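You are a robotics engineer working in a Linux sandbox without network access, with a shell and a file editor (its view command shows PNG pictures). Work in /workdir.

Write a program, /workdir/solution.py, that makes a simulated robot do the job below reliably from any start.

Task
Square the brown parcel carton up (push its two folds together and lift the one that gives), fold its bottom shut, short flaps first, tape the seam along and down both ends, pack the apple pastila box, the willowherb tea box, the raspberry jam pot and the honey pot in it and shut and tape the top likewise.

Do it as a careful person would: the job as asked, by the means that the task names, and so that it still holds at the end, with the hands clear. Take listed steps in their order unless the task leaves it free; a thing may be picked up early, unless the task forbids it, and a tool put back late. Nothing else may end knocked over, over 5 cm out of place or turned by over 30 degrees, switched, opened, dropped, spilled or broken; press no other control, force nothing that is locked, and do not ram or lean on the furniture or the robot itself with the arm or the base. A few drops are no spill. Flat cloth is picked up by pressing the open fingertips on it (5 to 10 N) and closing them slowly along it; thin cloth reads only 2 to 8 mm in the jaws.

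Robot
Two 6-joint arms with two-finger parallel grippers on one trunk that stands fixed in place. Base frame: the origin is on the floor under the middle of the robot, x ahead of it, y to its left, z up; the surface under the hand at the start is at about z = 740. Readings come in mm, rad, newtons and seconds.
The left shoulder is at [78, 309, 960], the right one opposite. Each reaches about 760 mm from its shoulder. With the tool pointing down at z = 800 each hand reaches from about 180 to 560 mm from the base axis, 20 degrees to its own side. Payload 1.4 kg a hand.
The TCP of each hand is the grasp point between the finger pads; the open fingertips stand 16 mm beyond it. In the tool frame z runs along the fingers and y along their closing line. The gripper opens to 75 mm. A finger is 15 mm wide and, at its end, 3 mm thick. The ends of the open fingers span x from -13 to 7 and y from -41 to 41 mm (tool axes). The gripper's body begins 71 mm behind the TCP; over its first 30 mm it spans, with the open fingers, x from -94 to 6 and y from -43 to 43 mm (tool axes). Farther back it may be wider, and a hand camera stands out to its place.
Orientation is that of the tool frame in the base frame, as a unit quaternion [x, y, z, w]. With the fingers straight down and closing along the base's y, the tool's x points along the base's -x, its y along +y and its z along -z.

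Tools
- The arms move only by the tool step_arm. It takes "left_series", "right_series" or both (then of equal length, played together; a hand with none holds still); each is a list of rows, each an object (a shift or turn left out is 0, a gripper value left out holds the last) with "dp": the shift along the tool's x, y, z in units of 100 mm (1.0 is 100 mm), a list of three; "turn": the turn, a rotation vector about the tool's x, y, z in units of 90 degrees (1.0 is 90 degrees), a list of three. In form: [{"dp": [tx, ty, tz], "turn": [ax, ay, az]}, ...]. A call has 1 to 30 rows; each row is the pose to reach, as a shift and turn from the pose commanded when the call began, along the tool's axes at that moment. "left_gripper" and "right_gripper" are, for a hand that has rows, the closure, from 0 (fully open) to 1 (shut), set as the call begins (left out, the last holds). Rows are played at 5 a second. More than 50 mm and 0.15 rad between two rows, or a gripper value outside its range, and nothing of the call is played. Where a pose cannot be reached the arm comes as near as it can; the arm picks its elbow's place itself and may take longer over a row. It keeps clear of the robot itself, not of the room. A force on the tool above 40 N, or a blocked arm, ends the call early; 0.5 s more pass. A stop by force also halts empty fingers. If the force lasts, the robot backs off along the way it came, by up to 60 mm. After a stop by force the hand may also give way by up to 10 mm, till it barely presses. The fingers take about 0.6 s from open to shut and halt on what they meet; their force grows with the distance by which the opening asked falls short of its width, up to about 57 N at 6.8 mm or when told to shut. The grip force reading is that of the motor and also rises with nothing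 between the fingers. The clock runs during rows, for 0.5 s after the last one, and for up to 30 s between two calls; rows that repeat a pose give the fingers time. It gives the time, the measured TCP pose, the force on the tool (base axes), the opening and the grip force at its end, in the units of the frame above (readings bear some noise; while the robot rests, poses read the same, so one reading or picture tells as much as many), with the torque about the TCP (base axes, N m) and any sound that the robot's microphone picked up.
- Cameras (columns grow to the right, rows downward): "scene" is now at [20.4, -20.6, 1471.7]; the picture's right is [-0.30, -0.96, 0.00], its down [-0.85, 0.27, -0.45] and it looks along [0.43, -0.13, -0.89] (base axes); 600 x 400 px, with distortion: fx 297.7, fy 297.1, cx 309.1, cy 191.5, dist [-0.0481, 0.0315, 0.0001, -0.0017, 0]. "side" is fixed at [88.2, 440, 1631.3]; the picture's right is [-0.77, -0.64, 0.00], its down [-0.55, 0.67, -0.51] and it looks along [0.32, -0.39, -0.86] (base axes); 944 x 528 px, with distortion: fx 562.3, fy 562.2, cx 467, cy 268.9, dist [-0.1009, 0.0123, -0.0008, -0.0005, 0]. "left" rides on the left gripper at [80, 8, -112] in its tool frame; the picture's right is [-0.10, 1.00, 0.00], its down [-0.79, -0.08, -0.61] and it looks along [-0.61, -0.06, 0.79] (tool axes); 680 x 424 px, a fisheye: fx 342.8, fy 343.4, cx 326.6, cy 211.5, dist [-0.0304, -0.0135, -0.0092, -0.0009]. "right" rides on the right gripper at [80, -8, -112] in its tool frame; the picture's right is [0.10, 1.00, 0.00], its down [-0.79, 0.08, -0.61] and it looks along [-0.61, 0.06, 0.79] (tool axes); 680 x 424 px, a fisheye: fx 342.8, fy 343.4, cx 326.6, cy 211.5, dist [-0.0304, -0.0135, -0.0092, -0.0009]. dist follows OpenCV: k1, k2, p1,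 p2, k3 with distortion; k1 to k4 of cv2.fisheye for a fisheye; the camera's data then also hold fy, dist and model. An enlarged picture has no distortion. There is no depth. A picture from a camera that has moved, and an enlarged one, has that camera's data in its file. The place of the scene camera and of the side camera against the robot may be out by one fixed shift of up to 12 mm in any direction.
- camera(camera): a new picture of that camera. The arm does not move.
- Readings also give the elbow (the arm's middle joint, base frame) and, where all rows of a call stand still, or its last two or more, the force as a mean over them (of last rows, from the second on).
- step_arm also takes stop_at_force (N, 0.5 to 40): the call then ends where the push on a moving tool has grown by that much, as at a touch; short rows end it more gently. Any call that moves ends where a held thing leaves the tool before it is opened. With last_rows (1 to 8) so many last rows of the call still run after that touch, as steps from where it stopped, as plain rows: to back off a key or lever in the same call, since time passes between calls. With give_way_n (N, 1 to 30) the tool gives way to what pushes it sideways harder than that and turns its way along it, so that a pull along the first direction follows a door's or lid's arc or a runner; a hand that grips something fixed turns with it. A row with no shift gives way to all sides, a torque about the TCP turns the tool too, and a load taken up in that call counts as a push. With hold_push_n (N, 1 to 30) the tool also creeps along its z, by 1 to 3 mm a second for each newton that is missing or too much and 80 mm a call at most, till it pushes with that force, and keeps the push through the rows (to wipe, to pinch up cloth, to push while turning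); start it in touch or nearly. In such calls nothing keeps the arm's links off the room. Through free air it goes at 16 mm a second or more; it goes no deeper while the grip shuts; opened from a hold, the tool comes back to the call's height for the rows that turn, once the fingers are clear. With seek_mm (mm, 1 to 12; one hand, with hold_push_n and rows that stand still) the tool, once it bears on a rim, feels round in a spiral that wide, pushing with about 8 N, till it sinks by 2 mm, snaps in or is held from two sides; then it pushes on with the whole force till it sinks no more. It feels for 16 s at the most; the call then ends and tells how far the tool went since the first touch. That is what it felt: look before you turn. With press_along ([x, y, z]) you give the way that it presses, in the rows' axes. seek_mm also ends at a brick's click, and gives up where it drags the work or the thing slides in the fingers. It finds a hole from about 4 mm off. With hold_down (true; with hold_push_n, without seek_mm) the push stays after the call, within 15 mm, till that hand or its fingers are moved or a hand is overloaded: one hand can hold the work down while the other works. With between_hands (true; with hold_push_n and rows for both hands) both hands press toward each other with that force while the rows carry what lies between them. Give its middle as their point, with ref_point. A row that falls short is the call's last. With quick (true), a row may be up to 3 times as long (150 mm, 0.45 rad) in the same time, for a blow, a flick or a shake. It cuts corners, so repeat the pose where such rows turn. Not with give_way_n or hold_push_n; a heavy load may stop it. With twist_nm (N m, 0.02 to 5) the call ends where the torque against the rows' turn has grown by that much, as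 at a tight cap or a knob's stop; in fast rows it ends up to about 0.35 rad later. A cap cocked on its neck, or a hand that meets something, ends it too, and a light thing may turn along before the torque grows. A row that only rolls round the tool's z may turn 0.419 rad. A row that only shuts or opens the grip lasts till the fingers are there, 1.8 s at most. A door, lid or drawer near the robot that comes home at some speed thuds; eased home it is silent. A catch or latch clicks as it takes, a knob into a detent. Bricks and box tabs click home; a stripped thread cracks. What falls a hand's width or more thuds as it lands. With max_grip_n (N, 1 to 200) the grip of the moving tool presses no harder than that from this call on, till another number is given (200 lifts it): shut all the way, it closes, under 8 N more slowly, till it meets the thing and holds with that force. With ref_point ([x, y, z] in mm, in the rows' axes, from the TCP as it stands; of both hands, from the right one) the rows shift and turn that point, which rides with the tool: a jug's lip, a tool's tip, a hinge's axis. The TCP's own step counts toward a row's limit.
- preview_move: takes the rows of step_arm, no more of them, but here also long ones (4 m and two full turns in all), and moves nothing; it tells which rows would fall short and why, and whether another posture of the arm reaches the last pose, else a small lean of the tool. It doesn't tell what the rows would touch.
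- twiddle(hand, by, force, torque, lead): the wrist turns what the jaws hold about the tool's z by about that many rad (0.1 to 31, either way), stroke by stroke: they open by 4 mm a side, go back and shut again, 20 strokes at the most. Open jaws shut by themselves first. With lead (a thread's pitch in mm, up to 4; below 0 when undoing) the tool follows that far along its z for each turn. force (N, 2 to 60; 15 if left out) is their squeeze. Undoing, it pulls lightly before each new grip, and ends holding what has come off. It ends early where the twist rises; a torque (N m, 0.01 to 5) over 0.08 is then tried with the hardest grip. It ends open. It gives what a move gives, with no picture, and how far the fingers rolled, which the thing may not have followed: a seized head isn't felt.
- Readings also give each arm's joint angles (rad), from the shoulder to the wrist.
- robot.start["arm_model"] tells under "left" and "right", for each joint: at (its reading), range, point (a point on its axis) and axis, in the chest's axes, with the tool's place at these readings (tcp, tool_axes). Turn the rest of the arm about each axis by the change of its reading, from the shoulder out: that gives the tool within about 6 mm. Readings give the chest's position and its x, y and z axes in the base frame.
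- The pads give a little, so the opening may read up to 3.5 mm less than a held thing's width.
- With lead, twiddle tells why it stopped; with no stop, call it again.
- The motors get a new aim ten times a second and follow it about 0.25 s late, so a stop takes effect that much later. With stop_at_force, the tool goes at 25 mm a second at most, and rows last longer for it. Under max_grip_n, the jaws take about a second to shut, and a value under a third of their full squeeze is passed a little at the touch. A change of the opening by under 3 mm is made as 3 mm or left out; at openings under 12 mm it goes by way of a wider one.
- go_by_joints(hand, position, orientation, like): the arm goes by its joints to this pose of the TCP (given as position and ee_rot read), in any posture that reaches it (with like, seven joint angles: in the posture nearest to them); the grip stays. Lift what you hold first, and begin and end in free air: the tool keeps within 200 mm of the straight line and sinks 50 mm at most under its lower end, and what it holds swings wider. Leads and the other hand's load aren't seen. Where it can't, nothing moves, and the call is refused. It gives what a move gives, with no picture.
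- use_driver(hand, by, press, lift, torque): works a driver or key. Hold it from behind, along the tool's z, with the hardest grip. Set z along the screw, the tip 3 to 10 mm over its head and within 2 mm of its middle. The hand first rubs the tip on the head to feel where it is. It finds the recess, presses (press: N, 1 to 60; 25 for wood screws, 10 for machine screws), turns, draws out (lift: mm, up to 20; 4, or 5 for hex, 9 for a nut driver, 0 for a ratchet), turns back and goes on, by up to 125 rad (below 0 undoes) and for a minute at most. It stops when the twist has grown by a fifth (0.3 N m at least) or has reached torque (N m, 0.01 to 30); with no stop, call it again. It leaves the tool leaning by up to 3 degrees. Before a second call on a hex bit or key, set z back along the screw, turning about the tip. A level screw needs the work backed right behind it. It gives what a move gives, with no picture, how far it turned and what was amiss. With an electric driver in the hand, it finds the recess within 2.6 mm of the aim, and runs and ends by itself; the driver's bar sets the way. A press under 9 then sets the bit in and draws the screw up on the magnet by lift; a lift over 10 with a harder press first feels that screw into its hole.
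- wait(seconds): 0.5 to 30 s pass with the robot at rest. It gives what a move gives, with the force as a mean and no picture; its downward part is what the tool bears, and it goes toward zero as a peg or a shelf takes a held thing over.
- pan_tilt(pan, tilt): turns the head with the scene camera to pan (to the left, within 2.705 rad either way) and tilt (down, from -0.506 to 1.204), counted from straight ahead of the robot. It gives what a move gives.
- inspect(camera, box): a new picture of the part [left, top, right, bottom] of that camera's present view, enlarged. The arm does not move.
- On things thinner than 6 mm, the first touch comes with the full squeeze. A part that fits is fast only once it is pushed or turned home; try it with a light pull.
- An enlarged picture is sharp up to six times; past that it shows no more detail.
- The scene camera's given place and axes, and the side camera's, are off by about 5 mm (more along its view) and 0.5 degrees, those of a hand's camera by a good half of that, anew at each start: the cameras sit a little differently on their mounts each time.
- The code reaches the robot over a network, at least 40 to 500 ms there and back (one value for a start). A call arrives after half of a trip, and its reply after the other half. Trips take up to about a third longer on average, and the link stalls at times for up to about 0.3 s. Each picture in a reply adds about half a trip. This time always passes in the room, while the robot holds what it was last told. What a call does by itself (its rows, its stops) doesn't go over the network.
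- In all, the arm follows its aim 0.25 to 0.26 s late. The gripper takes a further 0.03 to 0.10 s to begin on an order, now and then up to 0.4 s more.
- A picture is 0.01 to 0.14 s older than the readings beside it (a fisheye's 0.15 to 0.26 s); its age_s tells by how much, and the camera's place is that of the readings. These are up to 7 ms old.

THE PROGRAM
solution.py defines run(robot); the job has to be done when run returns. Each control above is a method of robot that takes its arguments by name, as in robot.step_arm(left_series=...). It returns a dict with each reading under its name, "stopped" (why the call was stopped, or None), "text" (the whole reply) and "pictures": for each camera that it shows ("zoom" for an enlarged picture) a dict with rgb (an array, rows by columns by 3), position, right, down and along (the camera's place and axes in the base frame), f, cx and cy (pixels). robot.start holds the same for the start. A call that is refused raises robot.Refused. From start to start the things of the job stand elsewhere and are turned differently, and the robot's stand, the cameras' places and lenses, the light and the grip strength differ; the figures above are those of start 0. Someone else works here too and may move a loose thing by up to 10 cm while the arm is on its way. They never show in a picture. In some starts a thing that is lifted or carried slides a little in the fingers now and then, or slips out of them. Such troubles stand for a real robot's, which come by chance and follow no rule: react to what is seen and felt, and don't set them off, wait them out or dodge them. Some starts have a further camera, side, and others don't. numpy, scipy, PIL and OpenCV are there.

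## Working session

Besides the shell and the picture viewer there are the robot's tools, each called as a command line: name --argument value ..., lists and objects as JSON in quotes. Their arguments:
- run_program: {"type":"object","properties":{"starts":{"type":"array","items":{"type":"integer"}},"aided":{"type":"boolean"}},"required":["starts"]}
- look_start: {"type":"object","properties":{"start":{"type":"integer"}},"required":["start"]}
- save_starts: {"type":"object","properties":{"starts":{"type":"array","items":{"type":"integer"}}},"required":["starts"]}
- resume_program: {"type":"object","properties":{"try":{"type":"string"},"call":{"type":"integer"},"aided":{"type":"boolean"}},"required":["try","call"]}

Start 0 reads:
clock: 0.0
left_position: [274.6, 441.6, 970.7]
left_ee_rot: [-0.002, 1.0, 0.005, -0.004]
left_ft_force: [0.7, -0.7, -0.8]
left_ft_torque: [0.02, -0.02, -0.05]
left_opening: 75.0
left_finger_force: 0.0
left_joint angles: [-0.494, 0.089, 0.0, 1.77, 1.285, 1.585, -0.49]
left_elbow: [97.8, 321.0, 1223.2]
right_position: [289.9, -164.7, 1013.1]
right_ee_rot: [-0.002, 1.0, 0.007, 0.003]
right_ft_force: [-0.1, 0.1, -0.4]
right_ft_torque: [-0.01, -0.01, 0.03]
right_opening: 75.0
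right_finger_force: 0.0
right_joint angles: [0.454, 0.124, 0.0, 1.562, 1.445, 1.56, 0.45]
right_elbow: [107.1, -277.1, 1222.0]
chest position: [-0.0, 0.0, 959.9]
chest axes: [[1.0, 0.0, 0.0], [0.0, 1.0, 0.0], [0.0, 0.0, 1.0]]
head pan, tilt: [-0.3, 1.108]
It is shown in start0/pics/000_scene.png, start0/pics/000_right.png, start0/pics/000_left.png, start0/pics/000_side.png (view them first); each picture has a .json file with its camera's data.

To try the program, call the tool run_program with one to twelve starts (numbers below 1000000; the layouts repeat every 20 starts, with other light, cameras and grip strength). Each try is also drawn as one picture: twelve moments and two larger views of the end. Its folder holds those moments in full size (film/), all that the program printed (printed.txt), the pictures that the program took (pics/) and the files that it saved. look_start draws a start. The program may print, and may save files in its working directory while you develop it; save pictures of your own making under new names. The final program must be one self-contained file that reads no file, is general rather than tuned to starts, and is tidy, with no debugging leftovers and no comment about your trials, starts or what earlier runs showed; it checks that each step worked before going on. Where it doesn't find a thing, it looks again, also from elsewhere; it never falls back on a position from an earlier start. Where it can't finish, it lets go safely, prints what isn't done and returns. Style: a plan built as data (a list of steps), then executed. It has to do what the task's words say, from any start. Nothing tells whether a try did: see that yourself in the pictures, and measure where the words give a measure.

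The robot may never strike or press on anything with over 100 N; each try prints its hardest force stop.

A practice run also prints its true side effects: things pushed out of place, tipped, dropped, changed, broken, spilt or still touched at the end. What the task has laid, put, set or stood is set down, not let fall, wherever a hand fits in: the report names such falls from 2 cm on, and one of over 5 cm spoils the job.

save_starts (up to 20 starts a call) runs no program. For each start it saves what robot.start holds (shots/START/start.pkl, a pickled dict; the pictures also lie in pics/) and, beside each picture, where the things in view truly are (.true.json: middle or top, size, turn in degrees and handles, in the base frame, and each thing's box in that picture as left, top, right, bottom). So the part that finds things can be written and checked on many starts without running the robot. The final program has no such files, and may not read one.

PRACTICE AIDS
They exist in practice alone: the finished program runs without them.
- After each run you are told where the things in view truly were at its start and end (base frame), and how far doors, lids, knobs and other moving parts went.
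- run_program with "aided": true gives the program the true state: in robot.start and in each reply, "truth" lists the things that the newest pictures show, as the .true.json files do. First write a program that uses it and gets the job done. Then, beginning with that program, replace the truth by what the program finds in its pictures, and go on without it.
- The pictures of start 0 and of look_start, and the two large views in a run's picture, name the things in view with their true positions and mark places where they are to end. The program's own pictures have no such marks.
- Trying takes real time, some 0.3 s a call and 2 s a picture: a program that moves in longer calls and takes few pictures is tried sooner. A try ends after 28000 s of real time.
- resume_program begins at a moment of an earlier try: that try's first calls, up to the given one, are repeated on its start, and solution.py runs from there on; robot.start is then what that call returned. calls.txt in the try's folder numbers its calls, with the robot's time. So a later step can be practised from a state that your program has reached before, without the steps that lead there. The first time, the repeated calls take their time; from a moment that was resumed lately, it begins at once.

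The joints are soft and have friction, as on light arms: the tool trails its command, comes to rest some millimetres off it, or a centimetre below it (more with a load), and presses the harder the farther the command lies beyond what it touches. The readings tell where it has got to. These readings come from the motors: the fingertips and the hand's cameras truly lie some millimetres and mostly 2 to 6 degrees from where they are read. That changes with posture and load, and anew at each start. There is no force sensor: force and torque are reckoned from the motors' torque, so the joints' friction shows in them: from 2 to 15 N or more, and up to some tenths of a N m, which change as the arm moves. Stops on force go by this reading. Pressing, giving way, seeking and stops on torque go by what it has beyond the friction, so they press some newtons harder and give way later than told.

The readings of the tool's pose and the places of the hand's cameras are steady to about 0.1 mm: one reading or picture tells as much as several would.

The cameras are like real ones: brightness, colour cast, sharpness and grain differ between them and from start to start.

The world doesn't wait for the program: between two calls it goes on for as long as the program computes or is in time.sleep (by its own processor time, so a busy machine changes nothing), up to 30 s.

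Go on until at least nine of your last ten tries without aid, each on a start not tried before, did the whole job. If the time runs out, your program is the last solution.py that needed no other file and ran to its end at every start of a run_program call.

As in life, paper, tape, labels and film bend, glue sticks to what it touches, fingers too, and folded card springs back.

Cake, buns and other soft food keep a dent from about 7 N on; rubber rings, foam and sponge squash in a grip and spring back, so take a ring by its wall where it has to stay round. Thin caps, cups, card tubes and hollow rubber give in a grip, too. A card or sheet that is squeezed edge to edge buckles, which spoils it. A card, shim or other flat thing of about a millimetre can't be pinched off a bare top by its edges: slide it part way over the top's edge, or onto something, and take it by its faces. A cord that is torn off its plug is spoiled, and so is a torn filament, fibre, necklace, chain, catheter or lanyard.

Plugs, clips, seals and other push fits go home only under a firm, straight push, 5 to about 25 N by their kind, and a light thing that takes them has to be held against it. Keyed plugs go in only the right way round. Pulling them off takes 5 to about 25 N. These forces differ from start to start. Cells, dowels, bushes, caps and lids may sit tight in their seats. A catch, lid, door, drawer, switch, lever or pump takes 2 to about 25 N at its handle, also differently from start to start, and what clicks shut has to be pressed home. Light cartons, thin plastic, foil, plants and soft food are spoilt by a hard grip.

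```bash
cd /workdir && ls -laR . | head -50 && cat start0/pics/*.json
```

```text
.:
total 16
drwxr-xr-x  4 agent agent 4096 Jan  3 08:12 .
drwxr-xr-x 22 root  root  4096 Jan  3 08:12 ..
drwxr-xr-x  2 agent agent 4096 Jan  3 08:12 pics
drwxr-xr-x  3 agent agent 4096 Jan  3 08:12 start0

./pics:
total 8
drwxr-xr-x 2 agent agent 4096 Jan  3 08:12 .
drwxr-xr-x 4 agent agent 4096 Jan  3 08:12 ..

./start0:
total 12
drwxr-xr-x 3 agent agent 4096 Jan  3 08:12 .
drwxr-xr-x 4 agent agent 4096 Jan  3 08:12 ..
drwxr-xr-x 2 agent agent 4096 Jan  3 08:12 pics

./start0/pics:
total 2028
drwxr-xr-x 2 agent agent   4096 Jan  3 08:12 .
drwxr-xr-x 3 agent agent   4096 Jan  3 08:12 ..
-rw-r--r-- 1 agent agent    276 Jan  1  1970 000_left.json
-rw-r--r-- 1 agent agent 455177 Jan  1  1970 000_left.png
-rw-r--r-- 1 agent agent    275 Jan  1  1970 000_right.json
-rw-r--r-- 1 agent agent 450373 Jan  1  1970 000_right.png
-rw-r--r-- 1 agent agent    274 Jan  1  1970 000_scene.json
-rw-r--r-- 1 agent agent 370450 Jan  1  1970 000_scene.png
-rw-r--r-- 1 agent agent    276 Jan  1  1970 000_side.json
-rw-r--r-- 1 agent agent 768106 Jan  1  1970 000_side.png
{"position": [195.7, 448.0, 1083.1], "right": [0.0937, 0.9956, 0.0098], "down": [0.7923, -0.0806, 0.6048], "along": [0.6029, -0.0489, -0.7963], "f": 342.8, "cx": 326.6, "cy": 211.5, "fy": 343.4, "dist": [-0.0304, -0.0135, -0.0092, -0.0009], "model": "fisheye", "age_s": 0.215}{"position": [209.6, -174.9, 1123.8], "right": [-0.1019, 0.9947, 0.013], "down": [0.7836, 0.0722, 0.6171], "along": [0.6129, 0.0731, -0.7868], "f": 342.8, "cx": 326.6, "cy": 211.5, "fy": 343.4, "dist": [-0.0304, -0.0135, -0.0092, -0.0009], "model": "fisheye", "age_s": 0.204}{"position": [20.4, -20.6, 1471.7], "right": [-0.2962, -0.9551, 0.0], "down": [-0.8544, 0.265, -0.4469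], "along": [0.4269, -0.1324, -0.8946], "f": 297.7, "cx": 309.1, "cy": 191.5, "fy": 297.1, "dist": [-0.0481, 0.0315, 0.0001, -0.0017, 0], "model": "radial", "age_s": 0.045}{"position": [88.2, 440.0, 1631.3], "right": [-0.7723, -0.6352, 0.0], "down": [-0.5477, 0.6659, -0.5067], "along": [0.3218, -0.3913, -0.8621], "f": 562.3, "cx": 467.0, "cy": 268.9, "fy": 562.2, "dist": [-0.1009, 0.0123, -0.0008, -0.0005, 0], "model": "radial", "age_s": 0.031}
```

View /workdir/start0/pics/000_scene.png

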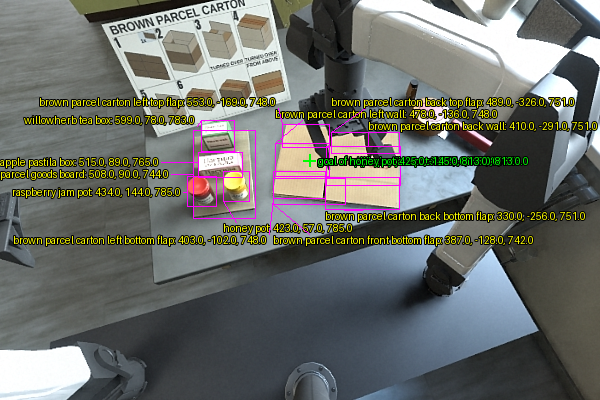

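View /workdir/start0/pics/000_side.png

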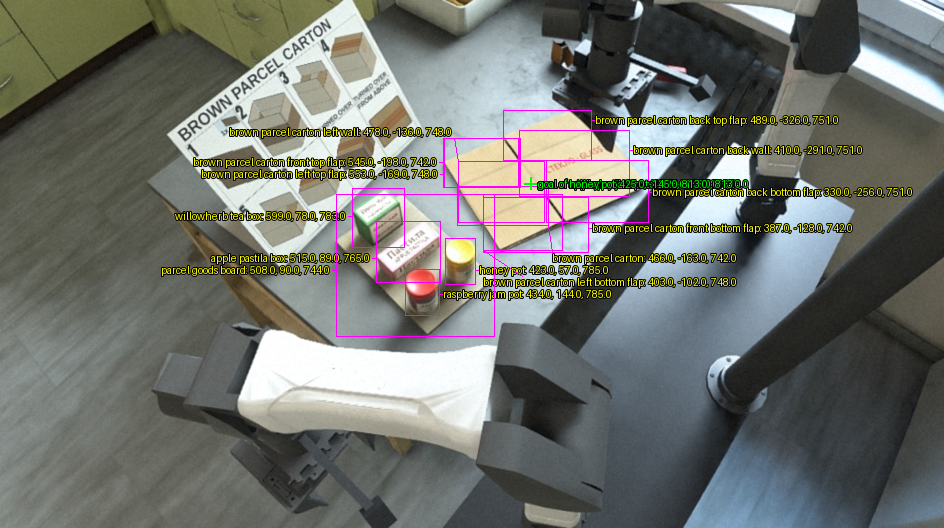

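View /workdir/start0/pics/000_left.png

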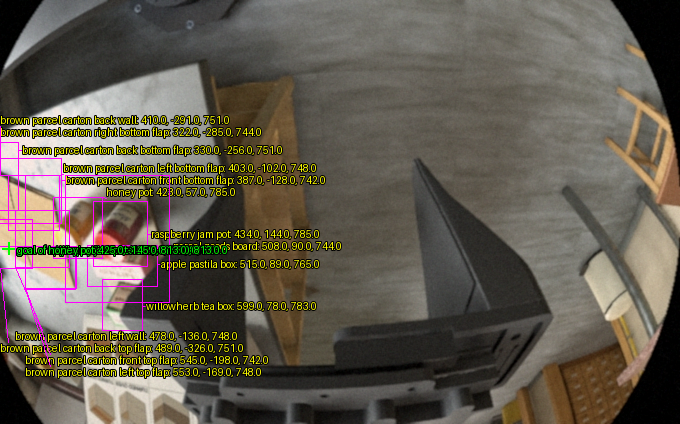

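View /workdir/start0/pics/000_right.png

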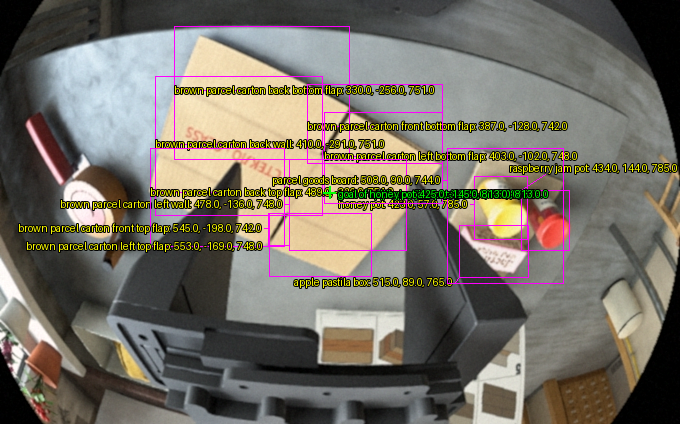

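save_starts --starts '[0,1,2,3,4,5,6,7,8,9,10,11,12,13,14,15,16,17,18,19]'

```text
shots/0: start.pkl, pics/000_scene.true.json, pics/000_right.true.json, pics/000_left.true.json, pics/000_side.true.json
shots/1: start.pkl, pics/000_scene.true.json, pics/000_right.true.json, pics/000_left.true.json, pics/000_side.true.json
shots/2: start.pkl, pics/000_scene.true.json, pics/000_right.true.json, pics/000_left.true.json, pics/000_side.true.json
shots/3: start.pkl, pics/000_scene.true.json, pics/000_right.true.json, pics/000_left.true.json, pics/000_side.true.json
shots/4: start.pkl, pics/000_scene.true.json, pics/000_right.true.json, pics/000_left.true.json, pics/000_side.true.json
shots/5: start.pkl, pics/000_scene.true.json, pics/000_right.true.json, pics/000_left.true.json, pics/000_side.true.json
shots/6: start.pkl, pics/000_scene.true.json, pics/000_right.true.json, pics/000_left.true.json, pics/000_side.true.json
shots/7: start.pkl, pics/000_scene.true.json, pics/000_right.true.json, pics/000_left.true.json, pics/000_side.true.json
shots/8: start.pkl, pics/000_scene.true.json, pics/000_right.true.json, pics/000_left.true.json, pics/000_side.true.json
shots/9: start.pkl, pics/000_scene.true.json, pics/000_right.true.json, pics/000_left.true.json, pics/000_side.true.json
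shots/10: start.pkl, pics/000_scene.true.json, pics/000_right.true.json, pics/000_left.true.json, pics/000_side.true.json
shots/11: start.pkl, pics/000_scene.true.json, pics/000_right.true.json, pics/000_left.true.json, pics/000_side.true.json
shots/12: start.pkl, pics/000_scene.true.json, pics/000_right.true.json, pics/000_left.true.json, pics/000_side.true.json
shots/13: start.pkl, pics/000_scene.true.json, pics/000_right.true.json, pics/000_left.true.json, pics/000_side.true.json
shots/14: start.pkl, pics/000_scene.true.json, pics/000_right.true.json, pics/000_left.true.json, pics/000_side.true.json
shots/15: start.pkl, pics/000_scene.true.json, pics/000_right.true.json, pics/000_left.true.json, pics/000_side.true.json
shots/16: start.pkl, pics/000_scene.true.json, pics/000_right.true.json, pics/000_left.true.json, pics/000_side.true.json
shots/17: start.pkl, pics/000_scene.true.json, pics/000_right.true.json, pics/000_left.true.json, pics/000_side.true.json
shots/18: start.pkl, pics/000_scene.true.json, pics/000_right.true.json, pics/000_left.true.json, pics/000_side.true.json
shots/19: start.pkl, pics/000_scene.true.json, pics/000_right.true.json, pics/000_left.true.json, pics/000_side.true.json
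```

```bash
cd /workdir && nproc && free -g && python3 -V && pip list 2>/dev/null
```

```text
2
               total        used        free      shared  buff/cache   available
Mem:               3           0           3           0           0           3
Swap:              0           0           0
Python 3.13.15
```

```bash
cd /workdir && ls -R shots/0 && cat shots/0/pics/000_scene.true.json && echo && cat shots/0/pics/000_right.true.json && python3 -c "
import pickle
d=pickle.load(open('shots/0/start.pkl','rb'))
for k,v in d.items():
    if k=='pictures':
        for c,p in v.items():
            print(c,{a:(b if a!='rgb' else b.shape) for a,b in p.items()})
    else: print(k,':',v)
"; python3 -c "
import numpy, scipy, cv2, PIL; print(numpy.__version__, scipy.__version__, cv2.__version__, PIL.__version__)"; python3 -c "help('modules')" | tail -80
```

```text
shots/0:
pics
start.pkl

shots/0/pics:
000_left.json
000_left.png
000_left.true.json
000_right.json
000_right.png
000_right.true.json
000_scene.json
000_scene.png
000_scene.true.json
000_side.json
000_side.png
000_side.true.json
{"time_s": 0.0, "things": [{"name": "brown parcel carton", "centre": [466.0, -163.0, 742.0], "size": [200.0, 101.0, 4.0], "yaw": -114.0, "tilt": 0, "foot_top_z": [740.0, 743.0]}, {"name": "apple pastila box", "centre": [515.0, 89.0, 765.0], "size": [110.0, 45.0, 35.0], "yaw": -97.0, "tilt": 0, "foot_top_z": [748.0, 783.0], "box": [198, 152, 242, 177]}, {"name": "brown parcel carton inside", "top": [425.0, -145.0, 813.0], "size": [188.0, 128.0], "yaw": -114.0}, {"name": "willowherb tea box", "centre": [599.0, 78.0, 783.0], "size": [75.0, 45.0, 70.0], "yaw": -97.0, "tilt": 0, "foot_top_z": [748.0, 818.0], "box": [201, 120, 234, 151]}, {"name": "raspberry jam pot", "centre": [434.0, 144.0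, 785.0], "size": [52.0, 52.0, 74.0], "yaw": -97.0, "tilt": 0, "foot_top_z": [748.0, 821.0], "box": [187, 176, 216, 206]}, {"name": "honey pot", "centre": [423.0, 57.0, 785.0], "size": [52.0, 52.0, 74.0], "yaw": -97.0, "tilt": 0, "foot_top_z": [748.0, 821.0], "box": [223, 171, 249, 201]}, {"name": "brown parcel carton back bottom flap", "centre": [330.0, -256.0, 751.0], "handles": [[293.0, -275.0, 751.0]], "moves": "turns", "axis": [-0.4, -0.92, 0.0], "pivot": [363.0, -271.0, 751.0], "now": 0.0, "shut_open": [90.0, 0.0], "box": [325, 177, 399, 209]}, {"name": "brown parcel carton front bottom flap", "centre": [387.0, -128.0, 742.0], "handles": [[375.0, -88.0, 742.0]], "moves": "turns", "axis": [0.4, 0.92, 0.0], "pivot": [420.0, -143.0, 742.0], "now": 0.0, "shut_open": [90.0, 0.0], "box": [273, 178, 345, 204]}, {"name": "brown parcel carton right bottom flap", "centre": [322.0, -285.0, 744.0], "handles": [[306.0, -254.0, 743.0]], "moves": "turns", "axis": [0.4, 0.91, -0.03], "pivot": [355.0, -300.0, 744.0], "now": -0.0, "shut_open": [90.0, 0.0]}, {"name": "brown parcel carton left bottom flap", "centre": [403.0, -102.0, 748.0], "handles": [[369.0, -112.0, 749.0]], "moves": "turns", "axis": [-0.4, -0.91, 0.03], "pivot": [435.0, -117.0, 748.0], "now": 0.0, "shut_open": [90.0, 0.0], "box": [273, 171, 325, 198]}, {"name": "brown parcel carton back wall", "centre": [410.0, -291.0, 751.0], "moves": "turns", "axis": [-0.92, 0.4, 0.0], "pivot": [369.0, -383.0, 749.0], "now": 178.0, "shut_open": [90.0, 0.0], "box": [326, 146, 400, 185]}, {"name": "brown parcel carton left wall", "centre": [478.0, -136.0, 748.0], "moves": "turns", "axis": [-0.92, 0.4, 0.0], "pivot": [450.0, -200.0, 749.0], "now": 2.0, "shut_open": [90.0, 0.0], "box": [275, 143, 329, 176]}, {"name": "brown parcel carton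 back top flap", "centre": [489.0, -326.0, 751.0], "handles": [[513.0, -337.0, 751.0]], "moves": "turns", "axis": [0.4, 0.92, 0.0], "pivot": [456.0, -312.0, 751.0], "now": 0.0, "shut_open": [90.0, 0.0], "box": [331, 132, 399, 153]}, {"name": "brown parcel carton front top flap", "centre": [545.0, -198.0, 742.0], "handles": [[570.0, -209.0, 742.0]], "moves": "turns", "axis": [-0.4, -0.92, 0.0], "pivot": [512.0, -183.0, 742.0], "now": 0.0, "shut_open": [90.0, 0.0]}, {"name": "brown parcel carton left top flap", "centre": [553.0, -169.0, 748.0], "handles": [[578.0, -180.0, 748.0]], "moves": "turns", "axis": [0.4, 0.91, -0.03], "pivot": [521.0, -154.0, 748.0], "now": 0.0, "shut_open": [90.0, 0.0], "box": [282, 124, 329, 147]}, {"name": "parcel goods board", "centre": [508.0, 90.0, 744.0], "size": [160.0, 260.0, 8.0], "yaw": -97.0, "tilt": 0, "foot_top_z": [740.0, 748.0], "box": [193, 130, 255, 218]}]}
{"time_s": 0.0, "things": [{"name": "brown parcel carton", "centre": [466.0, -163.0, 742.0], "size": [200.0, 101.0, 4.0], "yaw": -114.0, "tilt": 0, "foot_top_z": [740.0, 743.0]}, {"name": "apple pastila box", "centre": [515.0, 89.0, 765.0], "size": [110.0, 45.0, 35.0], "yaw": -97.0, "tilt": 0, "foot_top_z": [748.0, 783.0], "box": [459, 225, 528, 277]}, {"name": "brown parcel carton inside", "top": [425.0, -145.0, 813.0], "size": [188.0, 128.0], "yaw": -114.0}, {"name": "willowherb tea box", "centre": [599.0, 78.0, 783.0], "size": [75.0, 45.0, 70.0], "yaw": -97.0, "tilt": 0, "foot_top_z": [748.0, 818.0]}, {"name": "raspberry jam pot", "centre": [434.0, 144.0, 785.0], "size": [52.0, 52.0, 74.0], "yaw": -97.0, "tilt": 0, "foot_top_z": [748.0, 821.0], "box": [521, 190, 569, 250]}, {"name": "honey pot", "centre": [423.0, 57.0, 785.0], "size": [52.0, 52.0, 74.0], "yaw": -97.0, "tilt":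 0, "foot_top_z": [748.0, 821.0], "box": [474, 176, 527, 239]}, {"name": "brown parcel carton back bottom flap", "centre": [330.0, -256.0, 751.0], "handles": [[293.0, -275.0, 751.0]], "moves": "turns", "axis": [-0.4, -0.92, 0.0], "pivot": [363.0, -271.0, 751.0], "now": 0.0, "shut_open": [90.0, 0.0], "box": [174, 26, 349, 159]}, {"name": "brown parcel carton front bottom flap", "centre": [387.0, -128.0, 742.0], "handles": [[375.0, -88.0, 742.0]], "moves": "turns", "axis": [0.4, 0.92, 0.0], "pivot": [420.0, -143.0, 742.0], "now": 0.0, "shut_open": [90.0, 0.0], "box": [307, 84, 442, 163]}, {"name": "brown parcel carton right bottom flap", "centre": [322.0, -285.0, 744.0], "handles": [[306.0, -254.0, 743.0]], "moves": "turns", "axis": [0.4, 0.91, -0.03], "pivot": [355.0, -300.0, 744.0], "now": -0.0, "shut_open": [90.0, 0.0]}, {"name": "brown parcel carton left bottom flap", "centre": [403.0, -102.0, 748.0], "handles": [[369.0, -112.0, 749.0]], "moves": "turns", "axis": [-0.4, -0.91, 0.03], "pivot": [435.0, -117.0, 748.0], "now": 0.0, "shut_open": [90.0, 0.0], "box": [324, 112, 442, 203]}, {"name": "brown parcel carton back wall", "centre": [410.0, -291.0, 751.0], "moves": "turns", "axis": [-0.92, 0.4, 0.0], "pivot": [369.0, -383.0, 749.0], "now": 178.0, "shut_open": [90.0, 0.0], "box": [155, 76, 322, 215]}, {"name": "brown parcel carton left wall", "centre": [478.0, -136.0, 748.0], "moves": "turns", "axis": [-0.92, 0.4, 0.0], "pivot": [450.0, -200.0, 749.0], "now": 2.0, "shut_open": [90.0, 0.0], "box": [289, 159, 406, 250]}, {"name": "brown parcel carton back top flap", "centre": [489.0, -326.0, 751.0], "handles": [[513.0, -337.0, 751.0]], "moves": "turns", "axis": [0.4, 0.92, 0.0], "pivot": [456.0, -312.0, 751.0], "now": 0.0, "shut_open": [90.0, 0.0], "box": [150, 148, 284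, 246]}, {"name": "brown parcel carton front top flap", "centre": [545.0, -198.0, 742.0], "handles": [[570.0, -209.0, 742.0]], "moves": "turns", "axis": [-0.4, -0.92, 0.0], "pivot": [512.0, -183.0, 742.0], "now": 0.0, "shut_open": [90.0, 0.0], "box": [268, 213, 289, 245]}, {"name": "brown parcel carton left top flap", "centre": [553.0, -169.0, 748.0], "handles": [[578.0, -180.0, 748.0]], "moves": "turns", "axis": [0.4, 0.91, -0.03], "pivot": [521.0, -154.0, 748.0], "now": 0.0, "shut_open": [90.0, 0.0], "box": [269, 213, 371, 276]}, {"name": "parcel goods board", "centre": [508.0, 90.0, 744.0], "size": [160.0, 260.0, 8.0], "yaw": -97.0, "tilt": 0, "foot_top_z": [740.0, 748.0], "box": [447, 148, 563, 283]}]}stopped : None
text : clock: 0.0
left_position: [274.6, 441.6, 970.7]
left_ee_rot: [-0.002, 1.0, 0.005, -0.004]
left_ft_force: [0.7, -0.7, -0.8]
left_ft_torque: [0.02, -0.02, -0.05]
left_opening: 75.0
left_finger_force: 0.0
left_joint angles: [-0.494, 0.089, 0.0, 1.77, 1.285, 1.585, -0.49]
left_elbow: [97.8, 321.0, 1223.2]
right_position: [289.9, -164.7, 1013.1]
right_ee_rot: [-0.002, 1.0, 0.007, 0.003]
right_ft_force: [-0.1, 0.1, -0.4]
right_ft_torque: [-0.01, -0.01, 0.03]
right_opening: 75.0
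right_finger_force: 0.0
right_joint angles: [0.454, 0.124, 0.0, 1.562, 1.445, 1.56, 0.45]
right_elbow: [107.1, -277.1, 1222.0]
chest position: [-0.0, 0.0, 959.9]
chest axes: [[1.0, 0.0, 0.0], [0.0, 1.0, 0.0], [0.0, 0.0, 1.0]]
head pan, tilt: [-0.3, 1.108]
clock : 0.0
left_position : [274.6, 441.6, 970.7]
left_ee_rot : [-0.002, 1.0, 0.005, -0.004]
left_ft_force : [0.7, -0.7, -0.8]
left_ft_torque : [0.02, -0.02, -0.05]
left_opening : 75.0
left_finger_force : 0.0
left_joint angles : [-0.494, 0.089, 0.0, 1.77, 1.285, 1.585, -0.49]
left_elbow : [97.8, 321.0, 1223.2]
right_position : [289.9, -164.7, 1013.1]
right_ee_rot : [-0.002, 1.0, 0.007, 0.003]
right_ft_force : [-0.1, 0.1, -0.4]
right_ft_torque : [-0.01, -0.01, 0.03]
right_opening : 75.0
right_finger_force : 0.0
right_joint angles : [0.454, 0.124, 0.0, 1.562, 1.445, 1.56, 0.45]
right_elbow : [107.1, -277.1, 1222.0]
chest position : [-0.0, 0.0, 959.9]
chest axes : [[1.0, 0.0, 0.0], [0.0, 1.0, 0.0], [0.0, 0.0, 1.0]]
head pan, tilt : [-0.3, 1.108]
scene {'position': array([  20.4,  -20.6, 1471.7]), 'right': array([-0.2962, -0.9551,  0.    ]), 'down': array([-0.8544,  0.265 , -0.4469]), 'along': array([ 0.4269, -0.1324, -0.8946]), 'f': 297.7, 'cx': 309.1, 'cy': 191.5, 'fy': 297.1, 'dist': array([-0.0481,  0.0315,  0.0001, -0.0017,  0.    ]), 'model': 'radial', 'age_s': 0.045, 'rgb': (400, 600, 3)}
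right {'position': array([ 209.6, -174.9, 1123.8]), 'right': array([-0.1019,  0.9947,  0.013 ]), 'down': array([0.7836, 0.0722, 0.6171]), 'along': array([ 0.6129,  0.0731, -0.7868]), 'f': 342.8, 'cx': 326.6, 'cy': 211.5, 'fy': 343.4, 'dist': array([-0.0304, -0.0135, -0.0092, -0.0009]), 'model': 'fisheye', 'age_s': 0.204, 'rgb': (424, 680, 3)}
left {'position': array([ 195.7,  448. , 1083.1]), 'right': array([0.0937, 0.9956, 0.0098]), 'down': array([ 0.7923, -0.0806,  0.6048]), 'along': array([ 0.6029, -0.0489, -0.7963]), 'f': 342.8, 'cx': 326.6, 'cy': 211.5, 'fy': 343.4, 'dist': array([-0.0304, -0.0135, -0.0092, -0.0009]), 'model': 'fisheye', 'age_s': 0.215, 'rgb': (424, 680, 3)}
side {'position': array([  88.2,  440. , 1631.3]), 'right': array([-0.7723, -0.6352,  0.    ]), 'down': array([-0.5477,  0.6659, -0.5067]), 'along': array([ 0.3218, -0.3913, -0.8621]), 'f': 562.3, 'cx': 467.0, 'cy': 268.9, 'fy': 562.2, 'dist': array([-0.1009,  0.0123, -0.0008, -0.0005,  0.    ]), 'model': 'radial', 'age_s': 0.031, 'rgb': (528, 944, 3)}
arm_model : {'left': {'at': [-0.49393, 0.08954, 0.0, 1.77046, 1.28439, 1.58406, -0.49114], 'range': [[-2.58309, 3.01942], [-1.53589, 2.05949], [0.0, 0.0], [0.03491, 3.05433], [-1.53589, 1.53589], [0.03491, 3.10669], [-2.05949, 2.05949]], 'point': [[60.0, 300.0, -40.9], [77.6, 309.5, 0.0], [77.6, 309.5, 0.0], [98.4, 320.7, 262.9], [320.2, 440.1, 250.6], [354.8, 458.8, 176.5], [319.7, 440.4, 141.3]], 'axis': [[0.0, 0.0, -1.0], [-0.4742, 0.8804, 0.0], [0.0, 0.0, 0.0], [-0.4742, 0.8804, 0.0], [-0.4742, 0.8804, 0.0], [0.8804, 0.4742, -0.0028], [0.0087, -0.0104, 0.9999]], 'slides': [False, False, False, False, False, False, False], 'tcp': [274.6, 441.6, 10.7], 'tool_axes': [[-1.0, -0.0029, 0.0087], [-0.0028, 0.9999, 0.0104], [-0.0087, 0.0104, -0.9999]]},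 'right': {'at': [0.45396, 0.12444, 0.0, 1.56137, 1.44583, 1.56085, 0.45047], 'range': [[-2.58309, 3.01942], [-1.53589, 2.05949], [0.0, 0.0], [0.03491, 3.05433], [-1.53589, 1.53589], [0.03491, 3.10669], [-2.05949, 2.05949]], 'point': [[60.0, -300.0, -40.9], [78.0, -291.2, 0.0], [78.0, -291.2, 0.0], [107.4, -276.8, 262.0], [332.3, -167.1, 293.4], [368.5, -149.5, 219.8], [333.2, -166.3, 184.2]], 'axis': [[0.0, 0.0, 1.0], [-0.4385, 0.8987, 0.0], [0.0, 0.0, 0.0], [-0.4385, 0.8987, 0.0], [-0.4385, 0.8987, 0.0], [-0.8987, -0.4385, -0.01], [0.0047, 0.0133, -0.9999]], 'slides': [False, False, False, False, False, False, False], 'tcp': [289.8, -164.7, 53.0], 'tool_axes': [[-1.0, -0.0035, -0.0047], [-0.0036, 0.9999, 0.0133], [0.0047, 0.0133, -0.9999]]}}
2.3.5 1.16.1 4.12.0 12.3.0
__future__          _string             fileinput           resource
__hello__           _strptime           fnmatch             rlcompleter
__phello__          _struct             fractions           robot_link
_abc                _suggestions        fsspec              runpy
_aix_support        _symtable           ftplib              sched
_android_support    _sysconfig          functools           scipy
_apple_support      _sysconfigdata__linux_x86_64-linux-gnu gc                  secrets
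_ast                _testbuffer         genericpath         select
_asyncio            _testcapi           getopt              selectors
_bisect             _testclinic         getpass             shelve
_blake2             _testclinic_limited gettext             shlex
_bz2                _testexternalinspection glfw                shutil
_codecs             _testimportmultiple glob                signal
_codecs_cn          _testinternalcapi   graphlib            site
_codecs_hk          _testlimitedcapi    grp                 smtplib
_codecs_iso2022     _testmultiphase     gzip                socket
_codecs_jp          _testsinglephase    hashlib             socketserver
_codecs_kr          _thread             heapq               sqlite3
_codecs_tw          _threading_local    hmac                sre_compile
_collections        _tokenize           html                sre_constants
_collections_abc    _tracemalloc        http                sre_parse
_colorize           _typing             idlelib             ssl
_compat_pickle      _uuid               imaplib             stat
_compression        _warnings           importlib           statistics
_contextvars        _weakref            importlib_resources string
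_csv                _weakrefset         inspect             stringprep
_ctypes             _xxtestfuzz         io                  struct
_ctypes_test        _zoneinfo           ipaddress           subprocess
_curses             abc                 itertools           symtable
_curses_panel       absl                json                sys
_datetime           antigravity         keyword             sysconfig
_dbm                argparse            linecache           syslog
_decimal            array               locale              tabnanny
_elementtree        ast                 logging             tarfile
_functools          asyncio             lzma                tempfile
_gdbm               atexit              mailbox             termios
_hashlib            base64              marshal             test
_heapq              bdb                 math                textwrap
_imp                binascii            mimetypes           this
_interpchannels     bisect              mmap                threading
_interpqueues       builtins            modulefinder        time
_interpreters       bz2                 mujoco              timeit
_io                 cProfile            multiprocessing     tkinter
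_ios_support        calendar            netrc               token
_json               cmath               ntpath              tokenize
_locale             cmd                 nturl2path          tomllib
_lsprof             code                numbers             trace
_lzma               codecs              numpy               traceback
_markupbase         codeop              opcode              tracemalloc
_md5                collections         operator            tty
_multibytecodec     colorsys            optparse            turtle
_multiprocessing    compileall          os                  turtledemo
_opcode             concurrent          pathlib             types
_opcode_metadata    configparser        pdb                 typing
_operator           contextlib          pickle              typing_extensions
_osx_support        contextvars         pickletools         unicodedata
_pickle             copy                pkgutil             unittest
_posixshmem         copyreg             platform            urllib
_posixsubprocess    csv                 plistlib            uuid
_py_abc             ctypes              poplib              venv
_pydatetime         curses              posix               warnings
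_pydecimal          cv2                 posixpath           wave
_pyio               dataclasses         pprint              weakref
_pylong             datetime            profile             webbrowser
_pyrepl             dbm                 pstats              wsgiref
_queue              decimal             pty                 xml
_random             difflib             pwd                 xmlrpc
_sha1               dis                 py_compile          xxlimited
_sha2               doctest             pyclbr              xxlimited_35
_sha3               email               pydoc               xxsubtype
_signal             encodings           pydoc_data          zipapp
_sitebuiltins       ensurepip           pyexpat             zipfile
_socket             enum                queue               zipimport
_sqlite3            errno               quopri              zipp
_sre                etils               random              zlib
_ssl                faulthandler        re                  zoneinfo

Enter any module name to get more help.  Or, type "modules spam" to search
for modules whose name or summary contain the string "spam".
```

```bash
cd /workdir && mkdir -p dev view && cat > dev/mont.py <<'E'
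import sys, cv2, numpy as np
def mont(files, out, cols=3, w=None, labels=True):
    ims=[cv2.imread(f) if isinstance(f,str) else f for f in files]
    if w is None: w=ims[0].shape[1]
    ims=[cv2.resize(i,(w,int(i.shape[0]*w/i.shape[1])),interpolation=cv2.INTER_AREA if i.shape[1]>w else cv2.INTER_CUBIC) for i in ims]
    h=max(i.shape[0] for i in ims)
    rows=(len(ims)+cols-1)//cols
    M=np.zeros((rows*h,cols*w,3),np.uint8)
    for k,i in enumerate(ims):
        r,c=divmod(k,cols)
        if labels and isinstance(files[k],str):
            t='/'.join(files[k].replace('/pics','').replace('.png','').split('/')[-2:])
            cv2.putText(i,t,(4,14),0,0.45,(0,0,0),3); cv2.putText(i,t,(4,14),0,0.45,(0,255,255),1)
        M[r*h:r*h+i.shape[0],c*w:(c+1)*w]=i
    cv2.imwrite(out,M)
if __name__=='__main__':
    mont(sys.argv[4:],sys.argv[1],int(sys.argv[2]),int(sys.argv[3]))
E
python3 dev/mont.py view/a.png 3 630 shots/{0,1,2,3,4,5,6,7,8,9,10,11}/pics/000_side.png
python3 - <<'E'
import json,glob,pickle
for s in range(20):
    T={}
    for f in glob.glob(f'/workdir/shots/{s}/pics/*.true.json'):
        for t in json.load(open(f))['things']: T[t['name']]=t
    d=pickle.load(open(f'/workdir/shots/{s}/start.pkl','rb'))
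    print(s, d['chest position'], d['left_position'], d['right_position'], d['head pan, tilt'], list(d['pictures']))
    for n,t in T.items():
        if 'flap' in n or 'wall' in n: continue
        print('    ',n,t.get('centre',t.get('top')),t['size'],t['yaw'], t.get('handles',''))
E
```

```text
0 [-0.0, 0.0, 959.9] [274.6, 441.6, 970.7] [289.9, -164.7, 1013.1] [-0.3, 1.108] ['scene', 'right', 'left', 'side']
     brown parcel carton [466.0, -163.0, 742.0] [200.0, 101.0, 4.0] -114.0 
     apple pastila box [515.0, 89.0, 765.0] [110.0, 45.0, 35.0] -97.0 
     brown parcel carton inside [425.0, -145.0, 813.0] [188.0, 128.0] -114.0 
     willowherb tea box [599.0, 78.0, 783.0] [75.0, 45.0, 70.0] -97.0 
     raspberry jam pot [434.0, 144.0, 785.0] [52.0, 52.0, 74.0] -97.0 
     honey pot [423.0, 57.0, 785.0] [52.0, 52.0, 74.0] -97.0 
     parcel goods board [508.0, 90.0, 744.0] [160.0, 260.0, 8.0] -97.0 
1 [-0.0, 0.1, 960.0] [280.5, 441.1, 972.1] [308.8, -138.1, 977.9] [-0.201, 1.124] ['scene', 'right', 'left', 'side']
     brown parcel carton [449.0, -173.0, 742.0] [200.0, 101.0, 4.0] -90.0 
     apple pastila box [503.0, 98.0, 765.0] [110.0, 45.0, 35.0] -104.0 
     brown parcel carton inside [404.0, -173.0, 813.0] [188.0, 128.0] -90.0 
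     willowherb tea box [584.0, 79.0, 783.0] [75.0, 45.0, 70.0] -104.0 
     raspberry jam pot [428.0, 162.0, 785.0] [52.0, 52.0, 74.0] -104.0 
     honey pot [407.0, 76.0, 785.0] [52.0, 52.0, 74.0] -104.0 
     parcel goods board [495.0, 100.0, 744.0] [160.0, 260.0, 8.0] -104.0 
2 [-0.1, -0.0, 960.2] [304.4, 136.8, 997.5] [297.8, -151.2, 972.8] [0.024, 0.988] ['scene', 'right', 'left', 'side']
     brown parcel carton [441.0, -173.0, 742.0] [200.0, 101.0, 4.0] -102.0 
     apple pastila box [530.0, 130.0, 765.0] [110.0, 45.0, 35.0] -86.0 
     brown parcel carton inside [398.0, -164.0, 813.0] [188.0, 128.0] -102.0 
     willowherb tea box [613.0, 136.0, 783.0] [75.0, 45.0, 70.0] -86.0 
     raspberry jam pot [439.0, 168.0, 785.0] [52.0, 52.0, 74.0] -86.0 
     honey pot [445.0, 80.0, 785.0] [52.0, 52.0, 74.0] -86.0 
     parcel goods board [522.0, 129.0, 744.0] [160.0, 260.0, 8.0] -86.0 
3 [0.0, 0.0, 959.8] [278.0, 440.0, 972.1] [344.6, -195.9, 972.8] [-0.384, 1.171] ['scene', 'right', 'left', 'side']
     brown parcel carton [425.0, -174.0, 742.0] [200.0, 101.0, 4.0] -101.0 
     apple pastila box [518.0, 111.0, 765.0] [110.0, 45.0, 35.0] -83.0 
     brown parcel carton inside [381.0, -166.0, 813.0] [188.0, 128.0] -101.0 
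     willowherb tea box [601.0, 121.0, 783.0] [75.0, 45.0, 70.0] -83.0 
     raspberry jam pot [425.0, 144.0, 785.0] [52.0, 52.0, 74.0] -83.0 
     honey pot [436.0, 56.0, 785.0] [52.0, 52.0, 74.0] -83.0 
     parcel goods board [510.0, 110.0, 744.0] [160.0, 260.0, 8.0] -83.0 
4 [0.1, -0.0, 960.0] [281.7, 436.7, 972.3] [338.1, -202.6, 972.3] [-0.344, 1.101] ['scene', 'right', 'left', 'side']
     brown parcel carton [437.0, -175.0, 742.0] [200.0, 101.0, 4.0] -75.0 
     apple pastila box [500.0, 108.0, 765.0] [110.0, 45.0, 35.0] -76.0 
     brown parcel carton inside [394.0, -187.0, 813.0] [188.0, 128.0] -75.0 
     willowherb tea box [582.0, 128.0, 783.0] [75.0, 45.0, 70.0] -76.0 
     raspberry jam pot [404.0, 130.0, 785.0] [52.0, 52.0, 74.0] -76.0 
     honey pot [425.0, 44.0, 785.0] [52.0, 52.0, 74.0] -76.0 
     parcel goods board [492.0, 106.0, 744.0] [160.0, 260.0, 8.0] -76.0 
5 [0.0, 0.0, 959.9] [280.4, 443.1, 972.1] [289.9, -165.0, 1010.7] [-0.302, 0.902] ['scene', 'right', 'left', 'side']
     brown parcel carton [449.0, -179.0, 742.0] [200.0, 101.0, 4.0] -75.0 
     apple pastila box [529.0, 120.0, 765.0] [110.0, 45.0, 35.0] -107.0 
     brown parcel carton inside [406.0, -191.0, 813.0] [188.0, 128.0] -75.0 
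     willowherb tea box [609.0, 95.0, 783.0] [75.0, 45.0, 70.0] -107.0 
     raspberry jam pot [458.0, 188.0, 785.0] [52.0, 52.0, 74.0] -107.0 
     honey pot [432.0, 104.0, 785.0] [52.0, 52.0, 74.0] -107.0 
6 [-0.1, -0.0, 960.1] [277.4, 439.0, 1000.1] [309.5, -138.8, 977.9] [-0.204, 0.915] ['scene', 'right', 'left', 'side']
     brown parcel carton [432.0, -151.0, 742.0] [200.0, 101.0, 4.0] -80.0 
     apple pastila box [479.0, 97.0, 765.0] [110.0, 45.0, 35.0] -73.0 
     brown parcel carton inside [388.0, -159.0, 813.0] [188.0, 128.0] -80.0 
     willowherb tea box [560.0, 122.0, 783.0] [75.0, 45.0, 70.0] -73.0 
     raspberry jam pot [382.0, 113.0, 785.0] [52.0, 52.0, 74.0] -73.0 
     honey pot [408.0, 29.0, 785.0] [52.0, 52.0, 74.0] -73.0 
7 [0.1, -0.0, 960.2] [285.9, 435.2, 970.2] [295.0, -155.9, 993.4] [-0.087, 1.0] ['scene', 'right', 'left', 'side']
     brown parcel carton [427.0, -190.0, 742.0] [200.0, 101.0, 4.0] -85.0 
     apple pastila box [509.0, 97.0, 765.0] [110.0, 45.0, 35.0] -86.0 
     brown parcel carton inside [382.0, -193.0, 813.0] [188.0, 128.0] -85.0 
     willowherb tea box [593.0, 103.0, 783.0] [75.0, 45.0, 70.0] -86.0 
     raspberry jam pot [419.0, 135.0, 785.0] [52.0, 52.0, 74.0] -86.0 
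     honey pot [424.0, 47.0, 785.0] [52.0, 52.0, 74.0] -86.0 
8 [0.1, -0.0, 960.0] [270.4, 453.7, 971.3] [306.0, -130.3, 972.9] [-0.045, 1.023] ['scene', 'right', 'left', 'side']
     brown parcel carton [439.0, -143.0, 742.0] [200.0, 101.0, 4.0] -103.0 
     apple pastila box [503.0, 124.0, 765.0] [110.0, 45.0, 35.0] -88.0 
     brown parcel carton inside [395.0, -133.0, 813.0] [188.0, 128.0] -103.0 
     willowherb tea box [587.0, 127.0, 783.0] [75.0, 45.0, 70.0] -88.0 
     raspberry jam pot [413.0, 165.0, 785.0] [52.0, 52.0, 74.0] -88.0 
     honey pot [417.0, 77.0, 785.0] [52.0, 52.0, 74.0] -88.0 
9 [0.1, 0.1, 960.0] [271.6, 450.9, 1007.4] [307.2, -127.9, 973.0] [0.059, 1.091] ['scene', 'right', 'left', 'side']
     brown parcel carton [420.0, -141.0, 742.0] [200.0, 101.0, 4.0] -66.0 
     apple pastila box [512.0, 134.0, 765.0] [110.0, 45.0, 35.0] -94.0 
     brown parcel carton inside [379.0, -159.0, 813.0] [188.0, 128.0] -66.0 
     willowherb tea box [596.0, 129.0, 783.0] [75.0, 45.0, 70.0] -94.0 
     raspberry jam pot [427.0, 184.0, 785.0] [52.0, 52.0, 74.0] -94.0 
     honey pot [422.0, 96.0, 785.0] [52.0, 52.0, 74.0] -94.0 
     parcel goods board [504.0, 135.0, 744.0] [160.0, 260.0, 8.0] -94.0 
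10 [-0.0, 0.2, 960.1] [315.0, 107.7, 973.6] [292.6, -160.1, 995.4] [-0.136, 1.002] ['scene', 'right', 'left', 'side']
     brown parcel carton [439.0, -137.0, 742.0] [200.0, 101.0, 4.0] -79.0 
     apple pastila box [507.0, 97.0, 765.0] [110.0, 45.0, 35.0] -80.0 
     brown parcel carton inside [396.0, -146.0, 813.0] [188.0, 128.0] -79.0 
     willowherb tea box [590.0, 111.0, 783.0] [75.0, 45.0, 70.0] -80.0 
     raspberry jam pot [413.0, 125.0, 785.0] [52.0, 52.0, 74.0] -80.0 
     honey pot [428.0, 39.0, 785.0] [52.0, 52.0, 74.0] -80.0 
     parcel goods board [500.0, 95.0, 744.0] [160.0, 260.0, 8.0] -80.0 
11 [0.1, 0.0, 959.9] [273.6, 450.9, 971.2] [339.6, -200.0, 972.7] [-0.051, 0.86] ['scene', 'right', 'left', 'side']
     brown parcel carton [467.0, -142.0, 742.0] [200.0, 101.0, 4.0] -90.0 
     apple pastila box [506.0, 104.0, 765.0] [110.0, 45.0, 35.0] -118.0 
     brown parcel carton inside [423.0, -142.0, 813.0] [188.0, 128.0] -90.0 
     willowherb tea box [580.0, 65.0, 783.0] [75.0, 45.0, 70.0] -118.0 
     raspberry jam pot [449.0, 184.0, 785.0] [52.0, 52.0, 74.0] -118.0 
     honey pot [408.0, 107.0, 785.0] [52.0, 52.0, 74.0] -118.0 
     parcel goods board [499.0, 108.0, 744.0] [160.0, 260.0, 8.0] -118.0 
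12 [0.2, 0.1, 960.2] [274.1, 447.9, 995.3] [355.8, -229.9, 972.7] [-0.183, 0.845] ['scene', 'right', 'left', 'side']
     brown parcel carton [465.0, -168.0, 742.0] [200.0, 101.0, 4.0] -107.0 
     apple pastila box [497.0, 122.0, 765.0] [110.0, 45.0, 35.0] -86.0 
     brown parcel carton inside [423.0, -155.0, 813.0] [188.0, 128.0] -107.0 
     willowherb tea box [581.0, 128.0, 783.0] [75.0, 45.0, 70.0] -86.0 
     raspberry jam pot [406.0, 160.0, 785.0] [52.0, 52.0, 74.0] -86.0 
     honey pot [412.0, 72.0, 785.0] [52.0, 52.0, 74.0] -86.0 
     red tape gun [494.0, -564.0, 769.0] [307.0, 125.0, 58.0] 5.0 [[402.0, -590.0, 769.0]]
13 [0.2, -0.1, 959.9] [276.0, 448.8, 970.5] [338.2, -200.8, 972.6] [0.03, 1.011] ['scene', 'right', 'left', 'side']
     brown parcel carton [415.0, -167.0, 742.0] [200.0, 101.0, 4.0] -106.0 
     apple pastila box [527.0, 127.0, 765.0] [110.0, 45.0, 35.0] -81.0 
     brown parcel carton inside [372.0, -155.0, 813.0] [188.0, 128.0] -106.0 
     willowherb tea box [609.0, 141.0, 783.0] [75.0, 45.0, 70.0] -81.0 
     raspberry jam pot [433.0, 156.0, 785.0] [52.0, 52.0, 74.0] -81.0 
     honey pot [447.0, 69.0, 785.0] [52.0, 52.0, 74.0] -81.0 
14 [-0.1, -0.0, 960.2] [320.7, 95.2, 972.9] [328.9, -217.0, 997.3] [-0.079, 0.967] ['scene', 'right', 'left', 'side']
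     brown parcel carton [421.0, -172.0, 742.0] [200.0, 101.0, 4.0] -96.0 
     apple pastila box [510.0, 96.0, 765.0] [110.0, 45.0, 35.0] -111.0 
     brown parcel carton inside [377.0, -168.0, 813.0] [188.0, 128.0] -96.0 
     willowherb tea box [588.0, 65.0, 783.0] [75.0, 45.0, 70.0] -111.0 
     raspberry jam pot [444.0, 169.0, 785.0] [52.0, 52.0, 74.0] -111.0 
     honey pot [412.0, 87.0, 785.0] [52.0, 52.0, 74.0] -111.0 
     parcel goods board [503.0, 98.0, 744.0] [160.0, 260.0, 8.0] -111.0 
15 [0.3, -0.0, 960.0] [279.4, 445.1, 1005.2] [295.4, -154.4, 972.4] [-0.152, 0.935] ['scene', 'right', 'left', 'side']
     brown parcel carton [459.0, -185.0, 742.0] [200.0, 101.0, 4.0] -82.0 
     apple pastila box [519.0, 133.0, 765.0] [110.0, 45.0, 35.0] -93.0 
     brown parcel carton inside [415.0, -191.0, 813.0] [188.0, 128.0] -82.0 
     willowherb tea box [603.0, 129.0, 783.0] [75.0, 45.0, 70.0] -93.0 
     raspberry jam pot [433.0, 181.0, 785.0] [52.0, 52.0, 74.0] -93.0 
     honey pot [429.0, 93.0, 785.0] [52.0, 52.0, 74.0] -93.0 
     parcel goods board [511.0, 133.0, 744.0] [160.0, 260.0, 8.0] -93.0 
16 [-0.0, -0.0, 960.0] [275.9, 447.0, 1013.2] [362.7, -232.2, 972.3] [0.089, 1.04] ['scene', 'right', 'left', 'side']
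     brown parcel carton [418.0, -167.0, 742.0] [200.0, 101.0, 4.0] -98.0 
     apple pastila box [489.0, 128.0, 765.0] [110.0, 45.0, 35.0] -94.0 
     brown parcel carton inside [374.0, -162.0, 813.0] [188.0, 128.0] -98.0 
     willowherb tea box [573.0, 122.0, 783.0] [75.0, 45.0, 70.0] -94.0 
     raspberry jam pot [404.0, 178.0, 785.0] [52.0, 52.0, 74.0] -94.0 
     honey pot [398.0, 90.0, 785.0] [52.0, 52.0, 74.0] -94.0 
     red tape gun [492.0, -549.0, 769.0] [307.0, 125.0, 58.0] -25.0 [[400.0, -525.0, 769.0]]
17 [0.1, -0.2, 960.2] [279.7, 442.0, 970.4] [335.5, -207.4, 972.5] [0.021, 1.014] ['scene', 'right', 'left', 'side']
     brown parcel carton [422.0, -179.0, 742.0] [200.0, 101.0, 4.0] -71.0 
     apple pastila box [528.0, 114.0, 765.0] [110.0, 45.0, 35.0] -119.0 
     brown parcel carton inside [380.0, -194.0, 813.0] [188.0, 128.0] -71.0 
     willowherb tea box [602.0, 74.0, 783.0] [75.0, 45.0, 70.0] -119.0 
     raspberry jam pot [472.0, 195.0, 785.0] [52.0, 52.0, 74.0] -119.0 
     honey pot [430.0, 118.0, 785.0] [52.0, 52.0, 74.0] -119.0 
     red tape gun [452.0, -572.0, 769.0] [307.0, 125.0, 58.0] -2.0 [[358.0, -586.0, 769.0]]
     parcel goods board [521.0, 118.0, 744.0] [160.0, 260.0, 8.0] -119.0 
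18 [-0.1, 0.1, 960.0] [313.4, 110.5, 974.0] [304.6, -136.2, 973.5] [-0.002, 0.925] ['scene', 'right', 'left', 'side']
     brown parcel carton [459.0, -155.0, 742.0] [200.0, 101.0, 4.0] -79.0 
     apple pastila box [487.0, 107.0, 765.0] [110.0, 45.0, 35.0] -91.0 
     brown parcel carton inside [415.0, -163.0, 813.0] [188.0, 128.0] -79.0 
     willowherb tea box [571.0, 105.0, 783.0] [75.0, 45.0, 70.0] -91.0 
     raspberry jam pot [400.0, 152.0, 785.0] [52.0, 52.0, 74.0] -91.0 
     honey pot [398.0, 64.0, 785.0] [52.0, 52.0, 74.0] -91.0 
     parcel goods board [479.0, 107.0, 744.0] [160.0, 260.0, 8.0] -91.0 
19 [0.0, 0.0, 960.0] [279.6, 437.3, 971.5] [295.4, -154.6, 972.3] [-0.326, 1.07] ['scene', 'right', 'left', 'side']
     brown parcel carton [420.0, -174.0, 742.0] [200.0, 101.0, 4.0] -100.0 
     apple pastila box [506.0, 99.0, 765.0] [110.0, 45.0, 35.0] -68.0 
     brown parcel carton inside [376.0, -166.0, 813.0] [188.0, 128.0] -100.0 
     willowherb tea box [583.0, 131.0, 783.0] [75.0, 45.0, 70.0] -68.0 
     raspberry jam pot [408.0, 106.0, 785.0] [52.0, 52.0, 74.0] -68.0 
     honey pot [441.0, 25.0, 785.0] [52.0, 52.0, 74.0] -68.0 
```

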